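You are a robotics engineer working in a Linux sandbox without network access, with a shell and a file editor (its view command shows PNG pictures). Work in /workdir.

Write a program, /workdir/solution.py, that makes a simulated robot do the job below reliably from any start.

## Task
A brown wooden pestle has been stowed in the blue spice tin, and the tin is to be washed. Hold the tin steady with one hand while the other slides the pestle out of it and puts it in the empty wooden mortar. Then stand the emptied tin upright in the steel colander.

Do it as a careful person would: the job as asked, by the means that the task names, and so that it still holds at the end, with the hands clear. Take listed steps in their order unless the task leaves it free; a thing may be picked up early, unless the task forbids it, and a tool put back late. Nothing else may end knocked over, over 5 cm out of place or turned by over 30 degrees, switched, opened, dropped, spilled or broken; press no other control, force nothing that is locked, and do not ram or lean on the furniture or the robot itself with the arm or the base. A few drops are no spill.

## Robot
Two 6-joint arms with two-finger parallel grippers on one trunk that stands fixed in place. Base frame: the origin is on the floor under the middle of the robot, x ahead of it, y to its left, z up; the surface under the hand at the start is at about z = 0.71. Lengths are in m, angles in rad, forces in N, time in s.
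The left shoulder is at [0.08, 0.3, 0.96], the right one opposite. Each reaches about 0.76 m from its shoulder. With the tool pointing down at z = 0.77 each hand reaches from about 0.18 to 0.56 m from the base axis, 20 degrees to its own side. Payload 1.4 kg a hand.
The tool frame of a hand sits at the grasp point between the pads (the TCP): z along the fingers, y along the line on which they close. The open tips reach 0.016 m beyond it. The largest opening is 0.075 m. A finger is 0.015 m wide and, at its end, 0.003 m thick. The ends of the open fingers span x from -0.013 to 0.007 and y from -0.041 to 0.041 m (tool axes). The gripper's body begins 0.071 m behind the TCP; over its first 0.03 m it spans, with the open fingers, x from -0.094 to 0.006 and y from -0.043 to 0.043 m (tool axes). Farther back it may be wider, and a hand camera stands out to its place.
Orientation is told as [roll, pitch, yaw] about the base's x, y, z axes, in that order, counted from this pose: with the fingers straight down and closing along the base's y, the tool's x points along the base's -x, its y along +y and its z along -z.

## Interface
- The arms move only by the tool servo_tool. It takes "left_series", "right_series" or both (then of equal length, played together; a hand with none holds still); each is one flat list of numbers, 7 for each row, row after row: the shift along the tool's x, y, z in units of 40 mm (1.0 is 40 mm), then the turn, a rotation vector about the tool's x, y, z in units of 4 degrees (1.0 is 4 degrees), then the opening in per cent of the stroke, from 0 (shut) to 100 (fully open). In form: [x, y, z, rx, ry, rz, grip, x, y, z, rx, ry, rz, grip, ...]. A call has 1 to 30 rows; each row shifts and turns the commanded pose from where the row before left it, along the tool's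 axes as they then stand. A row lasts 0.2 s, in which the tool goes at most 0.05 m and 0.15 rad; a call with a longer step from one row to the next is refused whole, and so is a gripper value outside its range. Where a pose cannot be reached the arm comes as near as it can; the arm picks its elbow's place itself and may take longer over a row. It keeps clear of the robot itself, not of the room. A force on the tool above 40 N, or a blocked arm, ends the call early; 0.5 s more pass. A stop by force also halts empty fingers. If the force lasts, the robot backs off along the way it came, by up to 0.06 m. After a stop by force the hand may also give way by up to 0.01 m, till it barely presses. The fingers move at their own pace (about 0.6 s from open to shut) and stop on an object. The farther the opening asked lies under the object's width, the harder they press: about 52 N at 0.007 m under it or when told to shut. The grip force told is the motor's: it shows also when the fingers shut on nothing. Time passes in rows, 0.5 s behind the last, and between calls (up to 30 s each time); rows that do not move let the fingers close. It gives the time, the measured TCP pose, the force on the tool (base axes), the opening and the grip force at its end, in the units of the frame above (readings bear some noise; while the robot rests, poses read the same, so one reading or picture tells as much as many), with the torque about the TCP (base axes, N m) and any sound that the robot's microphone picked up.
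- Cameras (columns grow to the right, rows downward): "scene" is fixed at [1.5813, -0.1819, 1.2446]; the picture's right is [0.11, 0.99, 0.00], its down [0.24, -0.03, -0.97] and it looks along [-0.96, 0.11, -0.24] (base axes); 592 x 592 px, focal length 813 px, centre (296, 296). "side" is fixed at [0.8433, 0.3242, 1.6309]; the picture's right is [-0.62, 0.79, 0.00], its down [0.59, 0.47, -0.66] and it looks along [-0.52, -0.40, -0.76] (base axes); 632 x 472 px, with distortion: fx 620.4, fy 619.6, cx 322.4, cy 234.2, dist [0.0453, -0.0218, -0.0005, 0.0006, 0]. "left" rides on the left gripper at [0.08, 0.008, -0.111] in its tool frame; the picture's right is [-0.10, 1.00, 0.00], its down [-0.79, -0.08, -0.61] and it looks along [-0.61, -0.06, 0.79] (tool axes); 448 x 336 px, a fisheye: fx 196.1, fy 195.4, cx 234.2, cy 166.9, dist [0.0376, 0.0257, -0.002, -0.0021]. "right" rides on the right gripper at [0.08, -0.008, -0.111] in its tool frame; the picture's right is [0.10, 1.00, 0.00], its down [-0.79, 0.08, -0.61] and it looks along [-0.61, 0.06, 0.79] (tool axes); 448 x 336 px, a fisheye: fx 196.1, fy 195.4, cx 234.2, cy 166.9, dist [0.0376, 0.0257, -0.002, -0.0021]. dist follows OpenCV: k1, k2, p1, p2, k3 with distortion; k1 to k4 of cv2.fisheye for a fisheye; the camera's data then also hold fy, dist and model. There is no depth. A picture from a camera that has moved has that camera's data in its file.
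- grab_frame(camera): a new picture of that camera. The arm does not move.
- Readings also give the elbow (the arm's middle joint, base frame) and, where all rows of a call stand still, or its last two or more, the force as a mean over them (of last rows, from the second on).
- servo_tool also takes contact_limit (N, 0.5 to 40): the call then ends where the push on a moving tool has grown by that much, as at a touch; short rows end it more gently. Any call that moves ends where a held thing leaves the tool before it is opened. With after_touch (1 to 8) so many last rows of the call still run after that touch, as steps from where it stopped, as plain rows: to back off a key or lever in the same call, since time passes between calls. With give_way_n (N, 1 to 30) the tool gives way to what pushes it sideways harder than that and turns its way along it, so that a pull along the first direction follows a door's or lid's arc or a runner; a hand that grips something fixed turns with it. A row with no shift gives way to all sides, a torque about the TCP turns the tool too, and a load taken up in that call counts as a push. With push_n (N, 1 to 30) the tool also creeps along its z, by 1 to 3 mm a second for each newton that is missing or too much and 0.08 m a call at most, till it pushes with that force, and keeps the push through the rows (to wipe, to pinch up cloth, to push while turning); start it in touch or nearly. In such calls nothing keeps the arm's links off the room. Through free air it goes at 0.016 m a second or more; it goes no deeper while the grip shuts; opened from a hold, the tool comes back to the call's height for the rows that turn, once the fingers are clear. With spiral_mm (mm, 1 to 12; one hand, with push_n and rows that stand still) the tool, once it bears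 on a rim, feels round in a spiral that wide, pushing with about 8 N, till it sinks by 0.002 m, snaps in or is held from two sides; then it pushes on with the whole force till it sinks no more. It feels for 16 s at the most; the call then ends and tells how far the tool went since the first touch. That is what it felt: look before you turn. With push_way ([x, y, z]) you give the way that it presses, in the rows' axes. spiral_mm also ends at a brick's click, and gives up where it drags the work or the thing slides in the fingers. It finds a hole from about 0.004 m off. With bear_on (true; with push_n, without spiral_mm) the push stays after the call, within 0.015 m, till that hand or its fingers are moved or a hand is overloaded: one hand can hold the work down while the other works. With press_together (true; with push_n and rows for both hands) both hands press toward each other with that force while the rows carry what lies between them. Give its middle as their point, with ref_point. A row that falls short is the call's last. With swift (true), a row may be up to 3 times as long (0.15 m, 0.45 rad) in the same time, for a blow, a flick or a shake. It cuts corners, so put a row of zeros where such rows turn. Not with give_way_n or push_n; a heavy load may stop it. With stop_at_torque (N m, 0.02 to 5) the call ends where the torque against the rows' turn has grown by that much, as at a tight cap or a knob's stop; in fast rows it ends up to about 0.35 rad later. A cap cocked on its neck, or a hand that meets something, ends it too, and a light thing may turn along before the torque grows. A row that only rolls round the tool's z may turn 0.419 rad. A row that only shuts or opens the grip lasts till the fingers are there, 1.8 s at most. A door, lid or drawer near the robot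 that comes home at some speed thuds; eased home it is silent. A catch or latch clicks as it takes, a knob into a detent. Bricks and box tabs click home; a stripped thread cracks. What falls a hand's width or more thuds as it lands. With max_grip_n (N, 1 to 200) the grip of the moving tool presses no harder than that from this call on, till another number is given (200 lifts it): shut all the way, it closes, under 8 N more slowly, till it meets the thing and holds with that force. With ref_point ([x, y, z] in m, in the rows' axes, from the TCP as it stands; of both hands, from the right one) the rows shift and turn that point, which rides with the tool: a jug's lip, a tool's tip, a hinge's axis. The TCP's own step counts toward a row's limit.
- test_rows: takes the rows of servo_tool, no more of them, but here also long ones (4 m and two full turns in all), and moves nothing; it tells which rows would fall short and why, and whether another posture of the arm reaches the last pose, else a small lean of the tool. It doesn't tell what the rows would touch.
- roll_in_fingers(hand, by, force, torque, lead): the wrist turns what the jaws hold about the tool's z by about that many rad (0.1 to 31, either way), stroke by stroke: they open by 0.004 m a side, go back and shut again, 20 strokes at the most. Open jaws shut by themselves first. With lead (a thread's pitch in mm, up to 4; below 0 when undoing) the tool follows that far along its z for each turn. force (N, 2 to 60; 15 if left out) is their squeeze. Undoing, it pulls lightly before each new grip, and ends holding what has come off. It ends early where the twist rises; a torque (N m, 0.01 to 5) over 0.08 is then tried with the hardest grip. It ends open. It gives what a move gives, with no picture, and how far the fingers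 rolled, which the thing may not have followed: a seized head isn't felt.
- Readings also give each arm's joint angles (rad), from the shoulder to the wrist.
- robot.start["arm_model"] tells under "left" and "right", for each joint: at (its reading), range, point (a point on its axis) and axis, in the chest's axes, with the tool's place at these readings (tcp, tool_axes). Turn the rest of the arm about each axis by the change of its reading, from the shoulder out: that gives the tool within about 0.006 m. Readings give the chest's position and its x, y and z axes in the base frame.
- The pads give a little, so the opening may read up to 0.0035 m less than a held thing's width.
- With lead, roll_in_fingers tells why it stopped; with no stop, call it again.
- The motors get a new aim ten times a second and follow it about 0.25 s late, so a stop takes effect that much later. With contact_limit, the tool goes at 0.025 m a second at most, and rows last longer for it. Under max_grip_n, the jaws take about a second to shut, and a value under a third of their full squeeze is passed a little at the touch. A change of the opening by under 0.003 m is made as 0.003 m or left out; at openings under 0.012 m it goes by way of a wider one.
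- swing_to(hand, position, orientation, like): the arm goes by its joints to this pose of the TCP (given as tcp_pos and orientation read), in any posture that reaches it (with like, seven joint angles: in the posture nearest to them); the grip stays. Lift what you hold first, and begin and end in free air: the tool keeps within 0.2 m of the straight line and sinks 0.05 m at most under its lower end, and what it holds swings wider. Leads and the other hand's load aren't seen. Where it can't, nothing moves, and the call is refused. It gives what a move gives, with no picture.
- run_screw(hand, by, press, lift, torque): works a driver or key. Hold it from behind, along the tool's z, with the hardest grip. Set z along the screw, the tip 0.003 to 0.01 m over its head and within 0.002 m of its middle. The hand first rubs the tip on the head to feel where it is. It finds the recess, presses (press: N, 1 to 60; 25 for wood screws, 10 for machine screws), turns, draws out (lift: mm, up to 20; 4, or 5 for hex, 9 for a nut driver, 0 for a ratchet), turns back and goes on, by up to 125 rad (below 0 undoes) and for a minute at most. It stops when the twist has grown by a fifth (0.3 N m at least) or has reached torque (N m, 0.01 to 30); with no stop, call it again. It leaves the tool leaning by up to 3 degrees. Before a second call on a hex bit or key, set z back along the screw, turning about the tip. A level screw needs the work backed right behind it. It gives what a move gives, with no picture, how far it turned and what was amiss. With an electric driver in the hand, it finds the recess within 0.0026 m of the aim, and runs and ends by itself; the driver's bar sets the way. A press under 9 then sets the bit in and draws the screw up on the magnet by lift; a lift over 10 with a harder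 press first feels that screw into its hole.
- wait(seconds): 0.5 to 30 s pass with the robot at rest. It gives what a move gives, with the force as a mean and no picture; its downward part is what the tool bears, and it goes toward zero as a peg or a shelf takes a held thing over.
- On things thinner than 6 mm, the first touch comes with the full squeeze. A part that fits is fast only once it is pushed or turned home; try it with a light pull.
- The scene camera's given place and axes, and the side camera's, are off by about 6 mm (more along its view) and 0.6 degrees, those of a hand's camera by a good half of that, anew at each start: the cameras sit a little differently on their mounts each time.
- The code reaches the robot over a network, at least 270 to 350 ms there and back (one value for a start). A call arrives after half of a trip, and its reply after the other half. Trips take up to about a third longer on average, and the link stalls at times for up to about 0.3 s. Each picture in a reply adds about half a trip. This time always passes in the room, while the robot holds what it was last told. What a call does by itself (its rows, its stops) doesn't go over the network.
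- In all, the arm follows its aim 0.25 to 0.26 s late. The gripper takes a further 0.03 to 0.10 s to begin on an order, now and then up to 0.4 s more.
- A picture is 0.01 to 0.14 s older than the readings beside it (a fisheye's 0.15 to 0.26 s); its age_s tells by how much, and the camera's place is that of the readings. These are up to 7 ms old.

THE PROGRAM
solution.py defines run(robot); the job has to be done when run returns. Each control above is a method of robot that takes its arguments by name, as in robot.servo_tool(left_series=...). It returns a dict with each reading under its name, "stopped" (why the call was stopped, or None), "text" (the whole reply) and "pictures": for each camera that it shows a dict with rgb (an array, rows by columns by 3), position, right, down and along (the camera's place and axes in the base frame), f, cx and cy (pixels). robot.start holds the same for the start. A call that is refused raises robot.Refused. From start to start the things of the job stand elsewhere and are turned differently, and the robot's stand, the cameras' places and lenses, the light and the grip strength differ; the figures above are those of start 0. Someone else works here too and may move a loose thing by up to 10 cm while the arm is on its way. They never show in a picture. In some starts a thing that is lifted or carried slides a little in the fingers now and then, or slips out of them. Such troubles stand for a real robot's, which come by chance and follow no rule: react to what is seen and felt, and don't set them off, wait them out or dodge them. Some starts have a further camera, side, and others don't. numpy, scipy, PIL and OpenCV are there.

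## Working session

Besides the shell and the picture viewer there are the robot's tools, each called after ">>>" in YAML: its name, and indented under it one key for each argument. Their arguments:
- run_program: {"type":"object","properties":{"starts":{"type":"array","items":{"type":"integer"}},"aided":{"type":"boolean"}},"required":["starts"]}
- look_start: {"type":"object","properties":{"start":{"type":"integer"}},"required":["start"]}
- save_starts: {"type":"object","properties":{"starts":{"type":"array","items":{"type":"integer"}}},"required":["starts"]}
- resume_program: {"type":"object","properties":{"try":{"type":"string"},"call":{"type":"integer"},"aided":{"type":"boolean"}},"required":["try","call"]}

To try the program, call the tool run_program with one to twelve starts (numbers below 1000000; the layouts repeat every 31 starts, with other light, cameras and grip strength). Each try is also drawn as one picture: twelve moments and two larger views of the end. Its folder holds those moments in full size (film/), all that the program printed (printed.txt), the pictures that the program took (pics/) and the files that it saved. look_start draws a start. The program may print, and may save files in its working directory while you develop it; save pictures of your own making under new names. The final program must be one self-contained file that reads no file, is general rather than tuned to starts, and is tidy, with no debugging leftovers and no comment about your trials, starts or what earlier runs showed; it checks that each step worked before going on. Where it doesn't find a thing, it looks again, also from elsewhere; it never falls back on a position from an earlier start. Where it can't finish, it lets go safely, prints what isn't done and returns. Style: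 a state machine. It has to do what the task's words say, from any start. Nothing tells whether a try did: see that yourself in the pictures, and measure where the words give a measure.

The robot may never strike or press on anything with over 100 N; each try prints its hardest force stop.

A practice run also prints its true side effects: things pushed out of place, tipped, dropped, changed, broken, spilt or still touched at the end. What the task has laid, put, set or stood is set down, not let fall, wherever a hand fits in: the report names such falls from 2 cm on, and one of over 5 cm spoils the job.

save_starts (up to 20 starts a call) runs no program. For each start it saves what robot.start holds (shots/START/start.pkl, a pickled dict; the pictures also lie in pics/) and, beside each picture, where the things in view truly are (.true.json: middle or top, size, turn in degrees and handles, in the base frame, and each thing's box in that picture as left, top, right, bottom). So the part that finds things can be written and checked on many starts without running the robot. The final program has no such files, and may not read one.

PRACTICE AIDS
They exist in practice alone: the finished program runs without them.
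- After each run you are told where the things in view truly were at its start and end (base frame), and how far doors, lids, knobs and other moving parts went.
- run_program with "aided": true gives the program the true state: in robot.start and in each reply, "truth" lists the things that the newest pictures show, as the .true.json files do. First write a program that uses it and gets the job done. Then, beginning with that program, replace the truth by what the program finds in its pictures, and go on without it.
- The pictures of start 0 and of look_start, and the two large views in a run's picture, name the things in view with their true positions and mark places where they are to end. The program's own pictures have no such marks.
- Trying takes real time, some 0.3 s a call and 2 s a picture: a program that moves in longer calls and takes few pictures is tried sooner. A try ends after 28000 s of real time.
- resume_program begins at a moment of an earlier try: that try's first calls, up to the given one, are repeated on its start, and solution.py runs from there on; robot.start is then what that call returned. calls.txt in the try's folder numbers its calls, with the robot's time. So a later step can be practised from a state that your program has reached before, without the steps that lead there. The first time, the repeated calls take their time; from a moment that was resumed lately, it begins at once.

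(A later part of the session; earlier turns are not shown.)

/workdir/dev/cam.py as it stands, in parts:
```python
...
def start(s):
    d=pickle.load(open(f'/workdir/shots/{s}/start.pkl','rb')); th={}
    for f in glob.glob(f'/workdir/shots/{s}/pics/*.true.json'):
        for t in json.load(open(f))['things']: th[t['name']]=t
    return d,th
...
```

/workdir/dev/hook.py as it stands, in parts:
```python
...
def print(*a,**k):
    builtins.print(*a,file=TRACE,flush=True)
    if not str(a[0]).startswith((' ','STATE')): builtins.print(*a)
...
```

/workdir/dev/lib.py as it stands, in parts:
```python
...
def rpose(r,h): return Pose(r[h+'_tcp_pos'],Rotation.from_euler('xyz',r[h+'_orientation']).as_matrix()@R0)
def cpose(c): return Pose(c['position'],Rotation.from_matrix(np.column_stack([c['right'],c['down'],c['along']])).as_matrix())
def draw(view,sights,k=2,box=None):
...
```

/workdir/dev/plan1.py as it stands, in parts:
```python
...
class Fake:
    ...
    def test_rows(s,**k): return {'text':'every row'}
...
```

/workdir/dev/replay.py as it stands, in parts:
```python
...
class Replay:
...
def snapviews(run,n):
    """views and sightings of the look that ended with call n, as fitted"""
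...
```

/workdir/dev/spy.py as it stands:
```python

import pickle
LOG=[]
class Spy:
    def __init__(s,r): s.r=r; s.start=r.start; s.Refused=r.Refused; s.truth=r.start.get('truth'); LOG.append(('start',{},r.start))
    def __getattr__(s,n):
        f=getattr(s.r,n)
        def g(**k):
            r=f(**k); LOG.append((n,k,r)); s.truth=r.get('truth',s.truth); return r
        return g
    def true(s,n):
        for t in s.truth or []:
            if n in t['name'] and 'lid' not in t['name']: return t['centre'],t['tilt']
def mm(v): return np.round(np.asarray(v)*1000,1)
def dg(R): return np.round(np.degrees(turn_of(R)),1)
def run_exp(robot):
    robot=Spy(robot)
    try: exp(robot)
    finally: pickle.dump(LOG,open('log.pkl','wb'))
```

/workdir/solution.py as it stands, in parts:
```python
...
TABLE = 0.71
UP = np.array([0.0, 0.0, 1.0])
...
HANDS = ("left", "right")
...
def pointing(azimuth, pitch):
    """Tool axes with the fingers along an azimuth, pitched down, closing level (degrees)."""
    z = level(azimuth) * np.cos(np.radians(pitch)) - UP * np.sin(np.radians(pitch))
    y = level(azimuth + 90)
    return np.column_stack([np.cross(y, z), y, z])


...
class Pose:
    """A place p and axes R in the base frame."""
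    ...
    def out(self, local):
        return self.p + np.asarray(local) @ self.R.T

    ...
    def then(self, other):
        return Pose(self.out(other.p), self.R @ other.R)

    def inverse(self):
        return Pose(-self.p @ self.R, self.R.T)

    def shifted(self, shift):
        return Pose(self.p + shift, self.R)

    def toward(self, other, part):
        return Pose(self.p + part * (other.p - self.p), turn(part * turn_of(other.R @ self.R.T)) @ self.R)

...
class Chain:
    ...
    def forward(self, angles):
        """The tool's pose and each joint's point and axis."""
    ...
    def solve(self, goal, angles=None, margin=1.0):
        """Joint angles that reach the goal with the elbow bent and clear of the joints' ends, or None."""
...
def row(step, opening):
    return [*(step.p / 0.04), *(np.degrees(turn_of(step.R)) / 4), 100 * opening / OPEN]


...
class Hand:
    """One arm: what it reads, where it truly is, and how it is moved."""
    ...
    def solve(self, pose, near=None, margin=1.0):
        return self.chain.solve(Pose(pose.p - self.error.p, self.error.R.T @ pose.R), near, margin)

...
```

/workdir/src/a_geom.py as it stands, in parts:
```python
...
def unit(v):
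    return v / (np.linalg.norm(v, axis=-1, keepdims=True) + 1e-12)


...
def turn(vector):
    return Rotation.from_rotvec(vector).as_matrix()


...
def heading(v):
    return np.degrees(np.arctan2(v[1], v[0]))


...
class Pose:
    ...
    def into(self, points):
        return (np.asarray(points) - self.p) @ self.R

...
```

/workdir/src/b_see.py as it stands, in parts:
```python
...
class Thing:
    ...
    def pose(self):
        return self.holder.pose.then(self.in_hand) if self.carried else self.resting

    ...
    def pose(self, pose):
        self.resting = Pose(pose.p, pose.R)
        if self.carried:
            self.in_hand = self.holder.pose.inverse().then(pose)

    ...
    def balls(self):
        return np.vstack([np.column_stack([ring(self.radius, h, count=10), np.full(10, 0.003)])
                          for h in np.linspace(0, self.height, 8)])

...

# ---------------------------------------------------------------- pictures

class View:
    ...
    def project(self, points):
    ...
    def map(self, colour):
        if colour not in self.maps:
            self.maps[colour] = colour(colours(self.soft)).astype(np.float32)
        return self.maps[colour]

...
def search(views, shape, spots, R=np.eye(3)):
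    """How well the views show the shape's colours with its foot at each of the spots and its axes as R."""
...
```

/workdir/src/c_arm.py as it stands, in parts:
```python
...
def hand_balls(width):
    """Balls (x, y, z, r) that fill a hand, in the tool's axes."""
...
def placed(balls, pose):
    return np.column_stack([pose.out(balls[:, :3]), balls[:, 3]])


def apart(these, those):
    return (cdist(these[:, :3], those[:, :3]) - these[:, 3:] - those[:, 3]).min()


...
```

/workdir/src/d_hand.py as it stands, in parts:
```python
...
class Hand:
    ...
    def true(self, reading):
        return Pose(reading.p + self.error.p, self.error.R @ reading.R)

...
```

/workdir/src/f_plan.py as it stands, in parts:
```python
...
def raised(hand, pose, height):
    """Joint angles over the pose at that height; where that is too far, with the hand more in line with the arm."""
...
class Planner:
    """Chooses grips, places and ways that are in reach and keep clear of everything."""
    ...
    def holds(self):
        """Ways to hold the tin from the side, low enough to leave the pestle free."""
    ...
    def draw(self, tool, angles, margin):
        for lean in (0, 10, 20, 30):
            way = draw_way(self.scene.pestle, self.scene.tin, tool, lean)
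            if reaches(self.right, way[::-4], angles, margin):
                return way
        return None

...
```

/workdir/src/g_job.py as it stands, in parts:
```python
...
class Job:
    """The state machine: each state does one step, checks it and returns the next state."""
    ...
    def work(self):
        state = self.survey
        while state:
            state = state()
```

View /workdir/runs/010_start9/film.png

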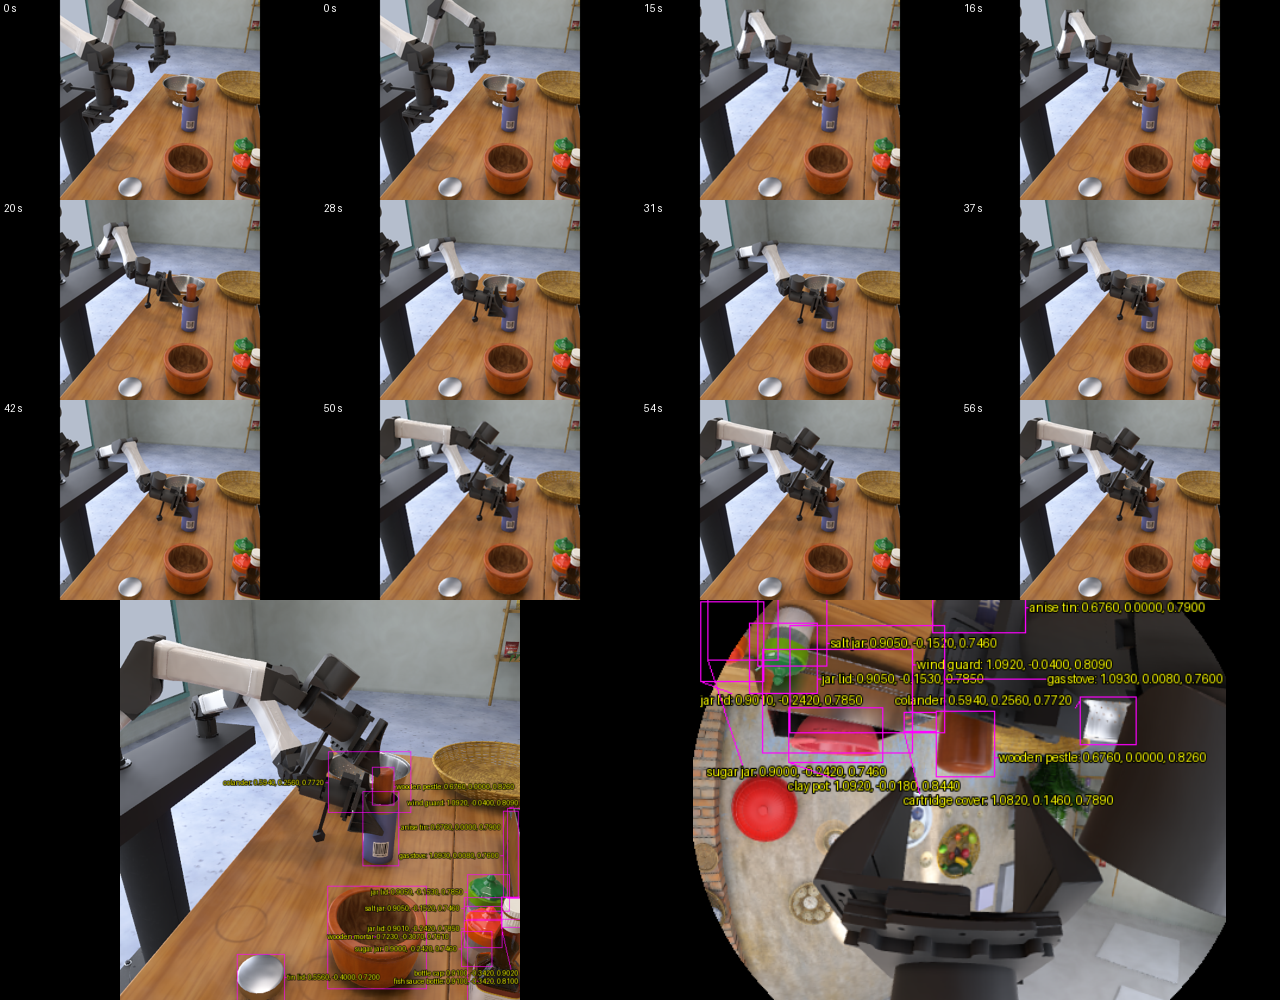

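```bash
cd /workdir/dev; cat > x5.py <<'E'

def exp(robot):
    import re
    rng=np.random.default_rng(1); H=[Hand(robot,n) for n in HANDS]; l,r=H; out=[]
    while len(out)<260:
        foot=np.array([rng.uniform(0.5,0.7),rng.uniform(-0.06,0.06),TABLE])
        az=rng.uniform(-45,30); daz=rng.uniform(15,75); pitch=rng.uniform(20,48); h=rng.choice([0.09,0.1,0.115])
        A=Pose(foot+h*UP,pointing(az,14)); B=Pose(foot+0.2*UP,pointing(az+daz,pitch))
        far=B.shifted(0.10*UP-0.05*B.axis); deep=B.shifted(-0.04*UP+0.02*B.axis)
        qa,qf,qd=l.solve(A),r.solve(far),r.solve(deep)
        if qa is None or qf is None or qd is None: continue
        PL=[l.chain.forward(q)[0] for q in np.linspace(l.angles,qa,7)]+[A]*24
        park=r.solve(r.park)
        PR=[r.chain.forward(q)[0] for q in [*np.linspace(r.angles,park,4),*np.linspace(park,qf,4)[1:]]]+[far.toward(deep,(i+1)/24) for i in range(24)]
        rows=lambda P,o:[float(v) for a,b in zip(P,P[1:]) for v in row(a.inverse().then(b),o)]
        t=robot.test_rows(left_series=rows(PL,0.07),right_series=rows(PR,0.065))['text']
        out.append((PL,PR,t))
    pickle.dump(out,open('cal.pkl','wb'))
def run(robot): run_exp(robot)
E
cd /workdir; cat src/[a-y]_*.py dev/spy.py dev/x5.py > solution.py
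```

```text
(no output)
```

>>> run_program:
  starts: [0]

```text
start 0: the program crashed; ended at 99 s after 260 calls; force stops 0; side effects: none; picture: runs/011_start0/film.png
truly, at the start (base frame, m): anise tin middle [0.54, -0.045, 0.79], turned -90.0 degrees; wooden pestle middle [0.54, -0.045, 0.826], turned -90.0 degrees; wooden mortar middle [0.514, -0.242, 0.761], turned 46.0 degrees; colander middle [0.443, 0.179, 0.772], turned -178.0 degrees; tin lid middle [0.42, -0.445, 0.72], turned -90.0 degrees; jar lid middle [0.765, -0.287, 0.785], turned -20.0 degrees; bottle cap middle [0.774, -0.387, 0.902], turned -90.0 degrees; sugar jar middle [0.764, -0.287, 0.746], turned -20.0 degrees; jar lid middle [0.769, -0.198, 0.785], turned -80.0 degrees; fish sauce bottle middle [0.774, -0.387, 0.81], turned -90.0 degrees; salt jar middle [0.769, -0.197, 0.746], turned -80.0 degrees; wind guard middle [0.45, -0.715, 0.809], turned -90.0 degrees; clay pot middle [0.445, -0.735, 0.844], turned -115.0 degrees
truly, at the end (base frame, m): anise tin middle [0.54, -0.045, 0.79], turned -90.0 degrees; wooden pestle middle [0.54, -0.045, 0.826], turned -90.0 degrees; wooden mortar middle [0.514, -0.242, 0.761], turned 46.0 degrees; colander middle [0.443, 0.179, 0.772], turned -178.0 degrees; tin lid middle [0.42, -0.445, 0.72], turned -90.0 degrees; jar lid middle [0.765, -0.287, 0.785], turned -20.0 degrees; bottle cap middle [0.774, -0.387, 0.902], turned -90.0 degrees; sugar jar middle [0.764, -0.287, 0.746], turned -20.0 degrees; jar lid middle [0.769, -0.198, 0.785], turned -80.0 degrees; fish sauce bottle middle [0.774, -0.387, 0.81], turned -90.0 degrees; salt jar middle [0.769, -0.197, 0.746], turned -80.0 degrees; wind guard middle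 [0.45, -0.715, 0.809], turned -90.0 degrees; clay pot middle [0.445, -0.735, 0.844], turned -115.0 degrees
Traceback (most recent call last):
  File "solution.py", line 1177, in run
    def run(robot): run_exp(robot)
                    ~~~~~~~^^^^^^^
  File "solution.py", line 1157, in run_exp
    try: exp(robot)
         ~~~^^^^^^^
  File "solution.py", line 1176, in exp
    pickle.dump(out,open('cal.pkl','wb'))
    ~~~~~~~~~~~^^^^^^^^^^^^^^^^^^^^^^^^^^
_pickle.PicklingError: Can't pickle <class '<run_path>.Pose'>: import of module '<run_path>' failed
```

```bash
cd /workdir/dev; cat > x6.py <<'E'
from replay import *
import re
R=Replay('011_start0'); L=R.L; l,r=[Hand(R,n) for n in HANDS]
def poses(h,ser):
    P=[h.reading]
    for x in np.reshape(ser,(-1,7)): P.append(P[-1].then(Pose(x[:3]*0.04,turn(np.radians(4*x[3:6])))))
    return P
D=[]
from collections import Counter
C=Counter()
for n,k,rep in L[1:]:
    t=rep['text']; PL,PR=poses(l,k['left_series']),poses(r,k['right_series'])
    m=re.search(r'right hand would fall short: row (\d+)[^(]*\(row \d+: ([^;]*); short by ([\d.]+)',t)
    C[(('left hand' in t), m and m.group(2))]+=1
    if 'left hand' in t: continue
    if m and 'meet the other' in m.group(2) and int(m.group(1))>7:
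        i=int(m.group(1)); B=PR[i].shifted(float(m.group(3))*unit(PR[i-1].p-PR[i].p)); D.append((PL[-1],B,1))
    elif not m: D.append((PL[-1],PR[-1],0))
print(C)
out=[]
for A,B,hit in D:
    qa,qb=l.solve(A,margin=0),r.solve(B,margin=0)
    if qa is None or qb is None: continue
    l.shape=hand_balls(0.07); r.shape=hand_balls(0.065)
    a,b=l.balls(qa),r.balls(qb); G=cdist(a[:,:3],b[:,:3])-a[:,3:]-b[:,3]; i,j=np.unravel_index(G.argmin(),G.shape)
    out.append((hit,G.min(),*A.into(a[i,:3]),*B.into(b[j,:3]),heading(B.axis)-heading(A.axis)))
out=np.array(out); np.set_printoptions(precision=3,suppress=True,linewidth=200)
h=out[out[:,0]==1]; print(len(h),np.percentile(h[:,1],[0,5,25,50,75,90,100])); print(h[np.argsort(-h[:,1])][::4])
f=out[out[:,0]==0]; print(len(f),np.percentile(f[:,1],[0,5,25,50,75,90,100]))
pickle.dump([(A.p,A.R,B.p,B.R,hit) for A,B,hit in D],open('cal.pkl','wb'))
E
python x6.py
```

```text
Counter({(False, None): 173, (False, 'the arm would meet the other arm'): 87})
87 [-0.021 -0.02  -0.016 -0.01   0.006  0.017  0.023]
[[ 1.     0.023 -0.1    0.    -0.16  -0.006  0.045 -0.056 50.021]
 [ 1.     0.02  -0.1   -0.    -0.16  -0.006  0.044 -0.056 44.417]
 [ 1.     0.018 -0.1   -0.    -0.16  -0.006  0.044 -0.056 38.734]
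 [ 1.     0.012 -0.08  -0.015 -0.166  0.088  0.007 -0.119 22.868]
 [ 1.     0.011 -0.1    0.    -0.17   0.088  0.007 -0.119 18.206]
 [ 1.     0.007 -0.07  -0.03  -0.166  0.088  0.007 -0.119 32.229]
 [ 1.     0.004 -0.1    0.    -0.16  -0.003  0.036 -0.072 28.664]
 [ 1.    -0.004 -0.044 -0.    -0.153  0.088  0.007 -0.119 19.218]
 [ 1.    -0.005 -0.083 -0.008 -0.166  0.088  0.007 -0.119 22.111]
 [ 1.    -0.006 -0.082 -0.011 -0.166  0.088  0.007 -0.119 24.667]
 [ 1.    -0.009 -0.085  0.027 -0.072 -0.002  0.041 -0.03  28.365]
 [ 1.    -0.01  -0.085  0.027 -0.072 -0.004  0.043 -0.043 20.342]
 [ 1.    -0.011 -0.085  0.018 -0.072 -0.004  0.043 -0.043 30.571]
 [ 1.    -0.012 -0.085  0.018 -0.072 -0.004  0.043 -0.043 28.526]
 [ 1.    -0.013 -0.085  0.027 -0.072 -0.004  0.043 -0.043 20.474]
 [ 1.    -0.015 -0.085  0.027 -0.072 -0.006  0.044 -0.056 25.821]
 [ 1.    -0.016 -0.085  0.027 -0.072 -0.004  0.043 -0.043 26.73 ]
 [ 1.    -0.016 -0.085  0.027 -0.072 -0.004  0.043 -0.043 21.746]
 [ 1.    -0.017 -0.083 -0.002 -0.166  0.088  0.007 -0.119 15.728]
 [ 1.    -0.017 -0.085  0.027 -0.072 -0.004  0.043 -0.043 24.714]
 [ 1.    -0.02  -0.085  0.018 -0.072 -0.003  0.036 -0.072 18.275]
 [ 1.    -0.021 -0.085 -0.047 -0.056 -0.003 -0.018 -0.072 34.942]]
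173 [-0.025 -0.023 -0.021 -0.02  -0.019 -0.017 -0.015]
```

```bash
cd /workdir; for s in 2 11 17 5 13; do echo == $s; cut -c1-300 runs/010_start$s/trace.txt | tail -9; done
```

```text
== 2
  #53 look tin 0.49 e[-5, 5, 0] t0/0 | pes 0.58 e[-7, 4, -5] t2/0 | mor 0.64 e[-6, 11, 1] | col 0.73 e[-4, 2, -2] r[-7, 11, -1][-3.7, -5.8, 6.3]
  #57 look tin 0.50 e[-5, 5, 0] t0/0 | pes 0.49 e[-7, 4, -4] t3/0 | mor 0.66 e[-6, 11, 1] | col 0.73 e[-4, 2, -2] r[-8, 11, -2][-3.7, -5.8, 6.3]
 took 0.0405 59.3
STATE draw_pestle #57 cpu 17
  #58 r n20 at [ 0.57  -0.097  1.089] miss [18.3  2.8  3.2] [0.4 2.2 2.8] F [3.2, 0.9, -2.1] w 0.0405 
  #61 look tin 0.54 e[-5, 4, 0] t0/0 | pes 0.60 e[-6, 8, -5] t8/11 ih[-1, -4, 206] | mor 0.61 e[-6, 11, 1] | col 0.59 e[-4, 2, -2] r[-9, 15, -3][-2.7, -7.7, 5.5]
STATE place_pestle #61 cpu 18
 place (20, array([-24.42592917, -29.10968884,   0.        ]))
TROUBLE #61 the right hand has no free way to [ 0.55 -0.38  1.02]
== 11
  #49 look tin 0.39 e[-10, -3, 0] t0/0 | pes 0.21 e[-2, 18, -4] t7/0 | mor 0.78 e[-12, -4, 1] | col 0.49 e[-9, -5, -2] r[-9, 4, -8][-2.7, 1.9, -2.0]
  #53 look tin 0.40 e[-11, -3, 0] t0/0 | pes 0.12 e[-2, 15, -4] t6/1 | mor 0.79 e[-12, -4, 1] | col 0.51 e[-9, -5, -2] r[-9, 4, -8][-2.7, 1.9, -2.0]
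 took 0.0385 52.3
STATE draw_pestle #53 cpu 13
  #54 r n21 at [ 0.524 -0.03   1.096] miss [14.7  2.   5.5] [-1.   1.8  1.2] F [-7.4, -3.1, -7.1] w 0.0385 
  #57 look tin 0.40 e[-10, -2, 0] t0/0 | pes 0.59 e[-6, 8, -4] t2/5 ih[3, 3, 208] | mor 0.77 e[-12, -3, 1] | col 0.51 e[-9, -5, -2] r[-8, 7, -8][-1.9, 3.2, -1.9]
STATE place_pestle #57 cpu 14
 place (-30, array([-32.90896534, -19.        ,   0.        ]))
TROUBLE #57 the right hand has no free way to [ 0.49 -0.32  1.02]
== 17
  #75 look tin 0.34 e[0, -8, 0] t0/0 | pes 0.62 e[2, -5, -4] t37/39 ih[-10, -10, 213] | mor 0.56 e[3, -7, 1] | col 0.41 e[2, -9, -2] r[-10, -11, -2][3.6, -0.3, 1.2]
  #76 r n8 at [ 0.37  -0.289  0.893] miss [-5.  -1.   1.8] [-0.7 -1.1 -1.6] F [-0.6, -0.5, 3.5] w 0.0409 
  #78 r n11 at [ 0.349 -0.307  0.984] miss [-7.3  0.8  1.2] [ 0.4 -0.8 -1.9] F [1.2, 1.7, -3.8] w 0.0749 
  #79 r n13 at [ 0.301 -0.322  1.046] miss [ 1.2 -2.2  4.1] [-0.6  1.   0. ] F [-4.7, -0.6, -5.5] w 0.0749 
  #82 look tin 0.34 e[-1, -8, 0] t0/0 | pes 0.49 e[-2, -8, -5] t45/49 | mor 0.67 e[3, -7, 1] | col 0.49 e[1, -9, -2] r[12, -4, -11][3.2, -0.5, -0.8]
STATE regrip_tin #82 cpu 19
  #84 l n5 at [ 0.449 -0.014  0.805] miss [-3.1 -1.9 -0.8] [ 0.5 -0.4 -0.2] F [3.4, -3.2, -3.8] w 0.075 
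 take tin left h 0.125 az -20 pitch 45 room 45.1
TROUBLE #85 the left hand has no free way to [0.47 0.01 0.89]
== 5
  #66 r n20 at [ 0.512 -0.218  0.997] miss [19.8  2.4  7.7] [-0.1  1.7  0.1] F [-1.2, 0.2, 1.0] w 0.0414 
  #69 look tin 0.61 e[1, -4, 0] t0/0 | pes 0.64 e[2, -3, 0] t32/33 ih[-7, -9, 209] | mor 0.45 e[3, -3, 0] | col 0.61 e[5, -5, -2] r[-7, -3, -5][-6.7, -3.0, 0.8]
  #70 r n3 at [ 0.5   -0.221  1.015] miss [-1.8 -1.  -0.5] [ 0.  -0.4  0. ] F [3.6, 1.4, -2.7] w 0.0414 
  #73 look tin 0.62 e[1, -4, 0] t0/0 | pes 0.62 e[2, -3, 0] t38/38 ih[-8, -11, 212] | mor 0.43 e[2, -3, 0] | col 0.61 e[5, -5, -2] r[-10, -4, -5][-6.6, -3.0, 0.8]
  #74 r n6 at [ 0.501 -0.217  0.958] miss [1.4 4.2 3.4] [-0.2  0.6 -0.2] F [0.1, -0.5, 1.5] w 0.0414 
  #77 look tin 0.62 e[1, -4, 0] t0/0 | pes 0.61 e[3, -2, -4] t38/38 ih[-7, -10, 212] | mor 0.45 e[3, -3, 0] | col 0.60 e[5, -6, -2] r[-8, -4, -8][-7.4, -3.3, 0.2]
  #78 r n4 at [ 0.502 -0.22   0.919] miss [-0.6  0.2  3.6] [ 0.  -0.2 -0.1] F [0.3, 1.4, 0.7] w 0.0414 
  #81 look tin 0.63 e[1, -4, 0] t0/0 | pes 0.58 e[5, -3, -5] t39/38 ih[-8, -11, 212] | mor 0.48 e[3, -2, 0] | col 0.61 e[4, -5, -2] r[-7, -2, -10][-8.0, -3.2, -0.4]
TROUBLE #81 the right hand cannot reach [ 0.5  -0.22  0.89]
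== 13
  #67 r n21 at [ 0.485 -0.262  1.002] miss [10.5 -0.6 10.1] [-0.3 -0.9  2.7] F [0.1, -1.0, 0.3] w 0.0413 
  #70 look tin 0.36 e[-2, 1, 0] t0/0 | pes 0.66 e[-3, 3, -3] t38/37 ih[-5, -6, 205] | mor 0.55 e[2, 2, 1] | col 0.53 e[1, 0, -2] r[-1, 2, -17][2.5, 2.6, -0.6]
  #71 r n2 at [ 0.479 -0.263  1.013] miss [-0.2  2.   1.1] [-0.1 -0.3 -0.1] F [2.4, 1.1, -5.1] w 0.0413 
  #74 look tin 0.37 e[-1, 1, -1] t0/0 | pes 0.64 e[-2, 2, -1] t38/37 ih[-7, -8, 205] | mor 0.56 e[2, 2, 1] | col 0.54 e[1, 0, -2] r[0, 2, -17][3.1, 2.5, -0.4]
  #75 r n6 at [ 0.481 -0.267  0.957] miss [-1.  -3.   2.3] [0.  0.2 0.5] F [0.3, 0.3, 1.8] w 0.0413 
  #78 look tin 0.34 e[-1, 1, -1] t0/0 | pes 0.57 e[0, 3, -4] t37/37 ih[-7, -9, 209] | mor 0.55 e[2, 2, 1] | col 0.53 e[1, 0, -2] r[0, 2, -15][3.1, 2.4, -0.0]
  #79 r n5 at [ 0.477 -0.268  0.916] miss [ 0.2 -0.8  1.1] [-0.1  0.  -0.1] F [0.2, 0.5, 1.4] w 0.0413 
  #82 look tin 0.34 e[-1, 1, -1] t0/0 | pes 0.50 e[3, 3, -1] t36/33 ih[-7, -10, 207] | mor 0.52 e[2, 3, 1] | col 0.45 e[1, 0, -2] r[0, 1, -17][3.4, 3.6, -0.7]
TROUBLE #82 the right hand cannot reach [ 0.48 -0.27  0.88]
```

```bash
cd /workdir/dev; cat > x7.py <<'E'
from replay import *
_r=Planner.route
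def route(self,hand,goal):
    try: return _r(self,hand,goal)
    except Trouble as e:
        print(e); start=hand.pose
        load = hand.holds.balls() if hand.holds and hand.holds.carried else None
        other=self.other(hand).balls()
        def room(angles):
            balls = hand.balls(angles); r=[self.scene.room(balls),apart(balls,other)]
            if load is not None:
                b=placed(load, hand.true(hand.chain.forward(angles)[0]).then(hand.holds.in_hand)); r+=[self.scene.room(b),apart(b,other)]
            return np.round(1000*np.array(r)).astype(int).tolist()
        last=hand.solve(goal,margin=0.3); print('angles',hand.angles.round(2),last.round(2)); print(hand.chain.limits.T)
        for q in np.linspace(hand.angles,last,12): print(hand.true(hand.chain.forward(q)[0]).p.round(3),room(q))
        for h in (0.94,1.0,1.06,1.12): print(h,[None if a is None else (hand.true(hand.chain.forward(a)[0]).p.round(2),room(a)) for a in (raised(hand,start,h),raised(hand,goal,h))])
        raise
Planner.route=route
for s in sys.argv[1:]:
    try: Job(Replay(s)).work()
    except (Trouble,End) as e: print('end',e)
E
python x7.py 010_start2 010_start11 010_start17
```

```text
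the right hand has no free way to [ 0.55 -0.38  1.02]
angles [ 0.12  0.54  1.13  0.46  0.63 -0.31] [-0.44  0.37  2.12 -0.96  0.84  0.44]
[[-2.58309 -1.53589  0.03491 -1.53589  0.03491 -2.05949]
 [ 3.01942  2.05949  3.05433  1.53589  3.10669  2.05949]]
[ 0.569 -0.093  1.088] [205, 95, 12, 15]
[ 0.583 -0.12   1.078] [199, 95, 2, 5]
[ 0.594 -0.148  1.069] [185, 98, -2, 5]
[ 0.602 -0.176  1.06 ] [170, 103, 17, 19]
[ 0.607 -0.204  1.051] [157, 110, 41, 36]
[ 0.609 -0.233  1.044] [146, 119, 51, 55]
[ 0.607 -0.261  1.037] [138, 129, 34, 73]
[ 0.602 -0.288  1.031] [132, 140, 23, 91]
[ 0.595 -0.314  1.026] [131, 150, 22, 107]
[ 0.584 -0.339  1.021] [133, 160, 28, 122]
[ 0.571 -0.362  1.018] [139, 170, 39, 136]
[ 0.555 -0.383  1.016] [147, 179, 52, 149]
0.94 [(array([ 0.57, -0.09,  1.09]), [205, 95, 12, 14]), (array([ 0.55, -0.38,  1.02]), [147, 179, 52, 149])]
1.0 [(array([ 0.57, -0.09,  1.09]), [205, 95, 12, 14]), (array([ 0.55, -0.38,  1.02]), [147, 179, 52, 149])]
1.06 [(array([ 0.57, -0.09,  1.09]), [205, 95, 12, 14]), (array([ 0.55, -0.38,  1.06]), [178, 184, 89, 149])]
1.12 [(array([ 0.57, -0.09,  1.12]), [210, 123, 42, 17]), (array([ 0.55, -0.38,  1.12]), [210, 203, 144, 164])]
end the right hand has no free way to [ 0.55 -0.38  1.02]
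the right hand has no free way to [ 0.49 -0.32  1.02]
angles [ 0.35  0.68  0.64  1.04  0.86 -0.62] [-0.04 -0.15  2.48 -0.62  1.78  0.65]
[[-2.58309 -1.53589  0.03491 -1.53589  0.03491 -2.05949]
 [ 3.01942  2.05949  3.05433  1.53589  3.10669  2.05949]]
[ 0.525 -0.027  1.096] [210, 127, 15, 5]
[ 0.543 -0.05   1.09 ] [206, 126, 8, -2]
[ 0.556 -0.075  1.083] [201, 123, 2, -10]
[ 0.566 -0.102  1.077] [196, 118, 17, 4]
[ 0.571 -0.129  1.069] [194, 111, 37, 23]
[ 0.572 -0.157  1.062] [197, 103, 51, 41]
[ 0.569 -0.185  1.055] [203, 95, 36, 59]
[ 0.561 -0.213  1.048] [209, 87, 25, 76]
[ 0.549 -0.241  1.04 ] [199, 81, 21, 93]
[ 0.533 -0.269  1.034] [192, 78, 23, 111]
[ 0.511 -0.295  1.027] [187, 78, 34, 131]
[ 0.486 -0.32   1.021] [185, 82, 52, 150]
0.94 [(array([ 0.53, -0.03,  1.1 ]), [210, 127, 15, 5]), (array([ 0.49, -0.32,  1.02]), [185, 82, 52, 150])]
1.0 [(array([ 0.53, -0.03,  1.1 ]), [210, 127, 15, 5]), (array([ 0.49, -0.32,  1.02]), [185, 82, 52, 150])]
1.06 [(array([ 0.53, -0.03,  1.1 ]), [210, 127, 15, 5]), (array([ 0.49, -0.32,  1.06]), [210, 100, 85, 151])]
1.12 [(array([ 0.51, -0.04,  1.12]), [210, 128, 38, 0]), (array([ 0.49, -0.32,  1.12]), [210, 140, 139, 159])]
end the right hand has no free way to [ 0.49 -0.32  1.02]
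the left hand has no free way to [0.47 0.01 0.89]
angles [ 0.91  0.83  2.07 -0.92  2.5   0.33] [0.65 0.47 1.75 0.18 1.78 0.22]
[[-2.58309 -1.53589  0.03491 -1.53589  0.03491 -2.05949]
 [ 3.01942  2.05949  3.05433  1.53589  3.10669  2.05949]]
[ 0.449 -0.014  0.805] [16, 226]
[ 0.457 -0.017  0.809] [6, 221]
[ 0.463 -0.02   0.815] [-2, 218]
[ 0.469 -0.021  0.821] [-4, 217]
[ 0.474 -0.021  0.827] [-4, 217]
[ 0.477 -0.02   0.834] [-5, 218]
[ 0.479 -0.018  0.842] [-5, 217]
[ 0.479 -0.015  0.851] [-5, 218]
[ 0.478 -0.011  0.86 ] [-4, 220]
[ 0.476 -0.006  0.87 ] [-2, 224]
[ 0.472 -0.001  0.881] [5, 230]
[0.466 0.005 0.893] [16, 237]
0.94 [(array([ 0.45, -0.01,  0.94]), [64, 190]), (array([0.47, 0.01, 0.94]), [58, 221])]
1.0 [(array([ 0.45, -0.01,  1.  ]), [123, 174]), (array([0.47, 0.01, 1.  ]), [117, 208])]
1.06 [(array([ 0.45, -0.01,  1.06]), [181, 169]), (array([0.47, 0.01, 1.06]), [176, 205])]
1.12 [(array([ 0.45, -0.01,  1.12]), [181, 168]), (array([0.47, 0.01, 1.12]), [178, 211])]
end the left hand has no free way to [0.47 0.01 0.89]
```

```bash
cd /workdir/dev; cut -c1-250 ../runs/010_start11/trace.txt | sed -n 17,32p; cat > x8.py <<'E'
from replay import *
run=sys.argv[1]; ims=[]
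for n in map(int,sys.argv[2:]):
    V,T,S,L=snapviews(run,n)
    row_=[]
    for c,v in V.items():
        im=draw(v,S,2)
        if c in('scene','side'):
            p=v.project(T['pestle'].pose.out([0,0,0.12]))*2; x,y=int(np.clip(p[0]-280,0,im.shape[1]-560)),int(np.clip(p[1]-280,0,im.shape[0]-560)); im=im[y:y+560,x:x+560]
        else: im=cv2.resize(im,(746,560),interpolation=cv2.INTER_AREA)
        row_.append(im)
    ims.append(np.hstack(row_))
w=max(i.shape[1] for i in ims)
cv2.imwrite('m1.png',np.vstack([np.pad(i,((0,0),(0,w-i.shape[1]),(0,0))) for i in ims]))
E
python x8.py 010_start11 45 49
```

```text
 took 0.0665 21.0
STATE grip_pestle #31 cpu 10
 take pestle right h 0.204 az 70 pitch 40 room 78.6
  #34 r n13 at [ 0.514 -0.062  0.98 ] miss [5.1 4.  5.1] [-0.5 -0.1  0.3] F [-8.1, -2.7, -2.3] w 0.065 
  #37 look tin 0.34 e[-10, -3, 0] t0/0 | pes 0.45 e[-9, 4, -5] t2/0 | mor 0.78 e[-12, -4, 1] | col 0.55 e[-9, -4, -2] r[-9, 5, -6][-2.7, 1.8, -2.4]
  #38 r n3 at [ 0.519 -0.055  0.952] miss [-4.4  0.6 -1.5] [-0.3 -0.1 -0.1] F [0.0, -1.2, 2.0] w 0.065 
  #41 look tin 0.38 e[-10, -3, 0] t0/0 | pes 0.31 e[-9, 4, -5] t2/0 | mor 0.78 e[-12, -4, 1] | col 0.51 e[-9, -5, -2] r[-11, 6, -5][-2.5, 2.2, -2.0]
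  #42 r n3 at [ 0.526 -0.038  0.928] miss [ 2.3 -0.7  4.8] [-0.2  0.2  0.3] F [4.0, -1.0, 0.8] w 0.065 
  #45 look tin 0.40 e[-10, -2, 0] t0/0 | pes 0.35 e[-4, 17, -6] t7/0 | mor 0.78 e[-12, -4, 1] | col 0.49 e[-9, -5, -2] r[-9, 4, -5][-2.5, 2.1, -2.1]
  #46 r n5 at [ 0.541 -0.003  0.919] miss [-2.8 -2.3 -4.3] [-0.  -0.3 -0.2] F [-6.5, -3.4, -1.1] w 0.065 
  #49 look tin 0.39 e[-10, -3, 0] t0/0 | pes 0.21 e[-2, 18, -4] t7/0 | mor 0.78 e[-12, -4, 1] | col 0.49 e[-9, -5, -2] r[-9, 4, -8][-2.7, 1.9, -2.0]
  #53 look tin 0.40 e[-11, -3, 0] t0/0 | pes 0.12 e[-2, 15, -4] t6/1 | mor 0.79 e[-12, -4, 1] | col 0.51 e[-9, -5, -2] r[-9, 4, -8][-2.7, 1.9, -2.0]
 took 0.0385 52.3
STATE draw_pestle #53 cpu 13
  #54 r n21 at [ 0.524 -0.03   1.096] miss [14.7  2.   5.5] [-1.   1.8  1.2] F [-7.4, -3.1, -7.1] w 0.0385 
  #57 look tin 0.40 e[-10, -2, 0] t0/0 | pes 0.59 e[-6, 8, -4] t2/5 ih[3, 3, 208] | mor 0.77 e[-12, -3, 1] | col 0.51 e[-9, -5, -2] r[-8, 7, -8][-1.9, 3.2, -1.9]
```

View /workdir/dev/m1.png

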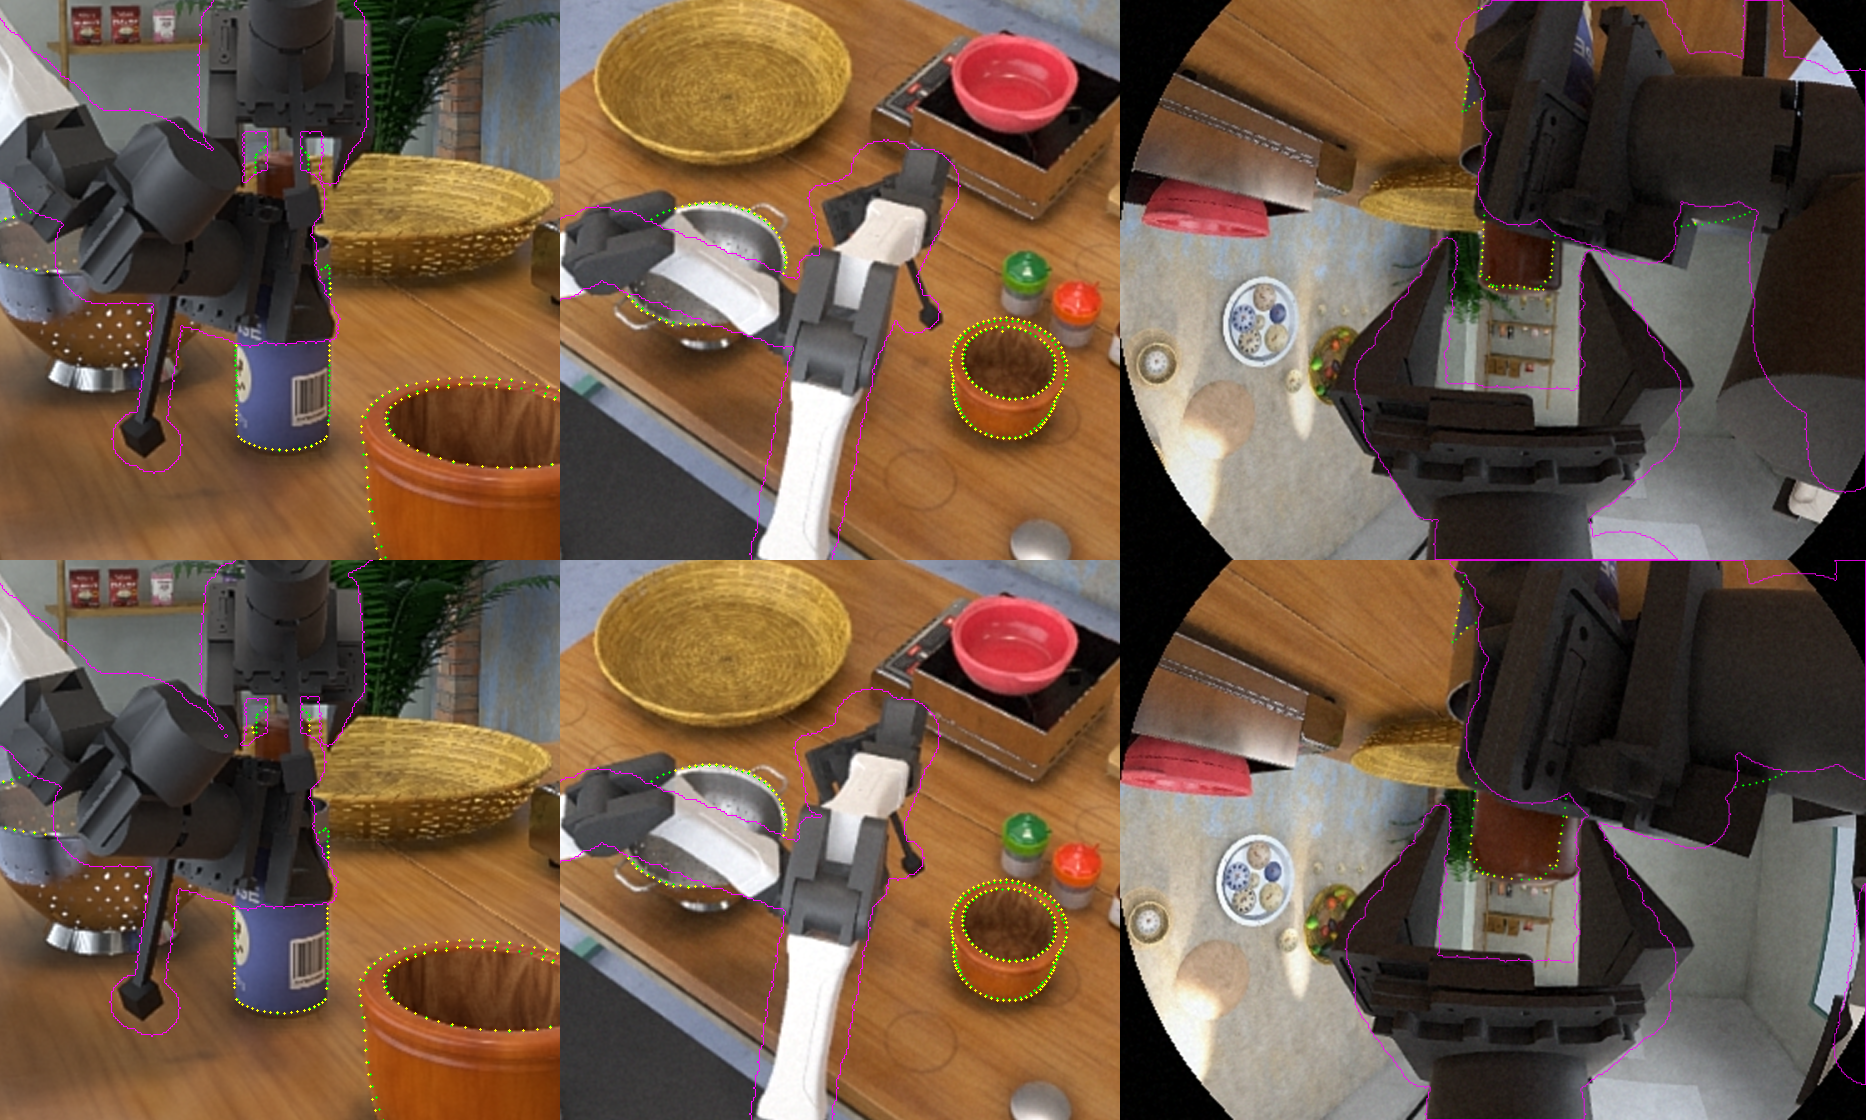

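```bash
cd /workdir/dev; cat cam.py | head -40; python - <<'E'
from lib import *
for s in range(31):
    d,th=start(s)
    t=th['anise tin']; c=th['colander']; m=th['wooden mortar']
    print(s,'tin',t['centre'][:2],'col',c['centre'][:2],c['yaw'],'mor',m['centre'][:2],'d(tin,col) %.3f'%np.linalg.norm(np.subtract(t['centre'],c['centre'])[:2]),'reach %.2f'%np.linalg.norm(np.subtract(t['centre'][:2],[0.08,0.3])),'scene cam',np.round(d['pictures']['scene']['position'],2),'side' in d['pictures'])
print(len(hand_balls(0.07)))
E
```

```text
import numpy as np,cv2,json,pickle,glob
def project(c,P):
    P=np.asarray(P,float)
    q=(P-c['position'])@np.array([c['right'],c['down'],c['along']]).T
    d=c.get('dist'); 
    if c.get('model')=='fisheye':
        r=np.hypot(q[...,0],q[...,1])+1e-12; t=np.arctan2(r,q[...,2]); t2=t*t
        s=t*(1+t2*(d[0]+t2*(d[1]+t2*(d[2]+t2*d[3]))))/r
        x,y=q[...,0]*s,q[...,1]*s
    else:
        x,y=q[...,0]/q[...,2],q[...,1]/q[...,2]
        if d is not None:
            r2=x*x+y*y;k=1+r2*(d[0]+r2*(d[1]+r2*d[4]))
            x,y=x*k+2*d[2]*x*y+d[3]*(r2+2*x*x),y*k+d[2]*(r2+2*y*y)+2*d[3]*x*y
    return np.stack([c['f']*x+c['cx'],c.get('fy',c['f'])*y+c['cy']],-1)
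def circle(xy,r,z,n=90):
    a=np.linspace(0,2*np.pi,n); return np.c_[xy[0]+r*np.cos(a),xy[1]+r*np.sin(a),np.full(n,z)]
def start(s):
    d=pickle.load(open(f'/workdir/shots/{s}/start.pkl','rb')); th={}
    for f in glob.glob(f'/workdir/shots/{s}/pics/*.true.json'):
        for t in json.load(open(f))['things']: th[t['name']]=t
    return d,th
def overlay(c,curves,k=4,pad=20,box=None,col=(0,255,0),shift=(0,0)):
    uv=[project(c,P)+shift for P in curves]
    if box is None:
        A=np.vstack(uv); lo=np.maximum(A.min(0)-pad,0).astype(int); hi=(A.max(0)+pad).astype(int)
    else: lo,hi=np.array(box[:2]),np.array(box[2:])
    im=cv2.resize(c['rgb'][lo[1]:hi[1],lo[0]:hi[0],::-1],None,fx=k,fy=k,interpolation=cv2.INTER_CUBIC)
    for u in uv:
        for p in (u-lo+0.5)*k-0.5: cv2.circle(im,(int(p[0]),int(p[1])),1,col,-1)
    return im
0 tin [0.54, -0.045] col [0.443, 0.179] -178.0 mor [0.514, -0.242] d(tin,col) 0.244 reach 0.57 scene cam [ 1.58 -0.18  1.24] True
1 tin [0.674, 0.0] col [0.511, 0.244] -99.0 mor [0.611, -0.189] d(tin,col) 0.293 reach 0.67 scene cam [ 1.23 -0.34  1.24] True
2 tin [0.59, -0.062] col [0.486, 0.251] -161.0 mor [0.63, -0.314] d(tin,col) 0.330 reach 0.63 scene cam [0.97 0.74 1.28] True
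3 tin [0.662, -0.05] col [0.622, 0.18] -90.0 mor [0.591, -0.285] d(tin,col) 0.233 reach 0.68 scene cam [1.11 0.56 1.2 ] True
4 tin [0.56, 0.0] col [0.477, 0.236] 104.0 mor [0.601, -0.299] d(tin,col) 0.250 reach 0.57 scene cam [1.3  0.34 1.26] True
5 tin [0.63, 0.0] col [0.488, 0.232] 2.0 mor [0.613, -0.217] d(tin,col) 0.272 reach 0.63 scene cam [ 1.13 -0.54  1.12] True
6 tin [0.54, -0.093] col [0.452, 0.215] -68.0 mor [0.506, -0.252] d(tin,col) 0.320 reach 0.61 scene cam [-0.1  -0.64  1.2 ] True
7 tin [0.636, 0.0] col [0.499, 0.331] 136.0 mor [0.492, -0.195] d(tin,col) 0.358 reach 0.63 scene cam [1.34 0.16 1.2 ] True
8 tin [0.64, -0.108] col [0.575, 0.113] 96.0 mor [0.511, -0.277] d(tin,col) 0.230 reach 0.69 scene cam [1.16 0.81 1.45] True
9 tin [0.676, 0.0] col [0.594, 0.256] -81.0 mor [0.723, -0.307] d(tin,col) 0.269 reach 0.67 scene cam [ 0.79 -0.83  1.29] True
10 tin [0.554, 0.0] col [0.514, 0.23] -90.0 mor [0.517, -0.148] d(tin,col) 0.233 reach 0.56 scene cam [0.61 0.79 1.23] True
11 tin [0.54, -0.024] col [0.45, 0.175] -5.0 mor [0.586, -0.261] d(tin,col) 0.218 reach 0.56 scene cam [ 0.22 -0.87  1.12] True
12 tin [0.609, 0.0] col [0.544, 0.359] -91.0 mor [0.657, -0.336] d(tin,col) 0.365 reach 0.61 scene cam [ 1.31 -1.04  1.21] True
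13 tin [0.591, 0.0] col [0.472, 0.251] -170.0 mor [0.561, -0.197] d(tin,col) 0.278 reach 0.59 scene cam [1.57 0.07 1.35] True
14 tin [0.507, 0.0] col [0.467, 0.23] -90.0 mor [0.479, -0.184] d(tin,col) 0.233 reach 0.52 scene cam [ 1.17 -0.15  1.28] True
15 tin [0.453, 0.05] col [0.395, 0.267] 90.0 mor [0.528, -0.134] d(tin,col) 0.225 reach 0.45 scene cam [0.02 0.76 1.25] True
16 tin [0.64, -0.153] col [0.583, 0.078] 85.0 mor [0.586, -0.385] d(tin,col) 0.238 reach 0.72 scene cam [ 0.02 -0.85  1.19] True
17 tin [0.501, 0.0] col [0.4, 0.26] 87.0 mor [0.456, -0.205] d(tin,col) 0.279 reach 0.52 scene cam [ 0.7  -0.71  1.26] True
18 tin [0.59, -0.045] col [0.529, 0.312] 95.0 mor [0.625, -0.352] d(tin,col) 0.362 reach 0.62 scene cam [0.61 1.29 1.3 ] True
19 tin [0.476, 0.0] col [0.436, 0.23] -90.0 mor [0.508, -0.176] d(tin,col) 0.233 reach 0.50 scene cam [1.23 0.07 1.11] True
20 tin [0.6, 0.0] col [0.49, 0.333] -21.0 mor [0.629, -0.225] d(tin,col) 0.351 reach 0.60 scene cam [1.38 0.22 1.28] True
21 tin [0.64, -0.159] col [0.551, 0.134] 67.0 mor [0.503, -0.36] d(tin,col) 0.306 reach 0.72 scene cam [1.04 0.59 1.11] True
22 tin [0.64, -0.085] col [0.534, 0.235] 128.0 mor [0.694, -0.398] d(tin,col) 0.337 reach 0.68 scene cam [ 1.18 -0.77  1.15] True
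23 tin [0.59, -0.018] col [0.55, 0.212] -90.0 mor [0.511, -0.283] d(tin,col) 0.233 reach 0.60 scene cam [1.64 0.06 1.24] True
24 tin [0.596, 0.0] col [0.437, 0.302] -126.0 mor [0.567, -0.228] d(tin,col) 0.341 reach 0.60 scene cam [1.38 0.81 1.47] True
25 tin [0.519, 0.05] col [0.467, 0.39] -90.0 mor [0.598, -0.224] d(tin,col) 0.344 reach 0.51 scene cam [1.36 0.35 1.13] True
26 tin [0.59, -0.067] col [0.502, 0.212] 90.0 mor [0.55, -0.307] d(tin,col) 0.293 reach 0.63 scene cam [1.28 0.1  1.27] True
27 tin [0.574, -0.05] col [0.456, 0.266] 140.0 mor [0.556, -0.252] d(tin,col) 0.337 reach 0.61 scene cam [0.79 0.84 1.31] True
28 tin [0.59, -0.095] col [0.468, 0.172] 171.0 mor [0.643, -0.349] d(tin,col) 0.294 reach 0.65 scene cam [ 0.62 -0.97  1.19] True
29 tin [0.59, -0.073] col [0.49, 0.208] 102.0 mor [0.62, -0.209] d(tin,col) 0.298 reach 0.63 scene cam [ 1.28 -0.06  1.31] True
30 tin [0.59, -0.015] col [0.548, 0.273] -89.0 mor [0.654, -0.189] d(tin,col) 0.291 reach 0.60 scene cam [0.48 0.92 1.13] True
177
```

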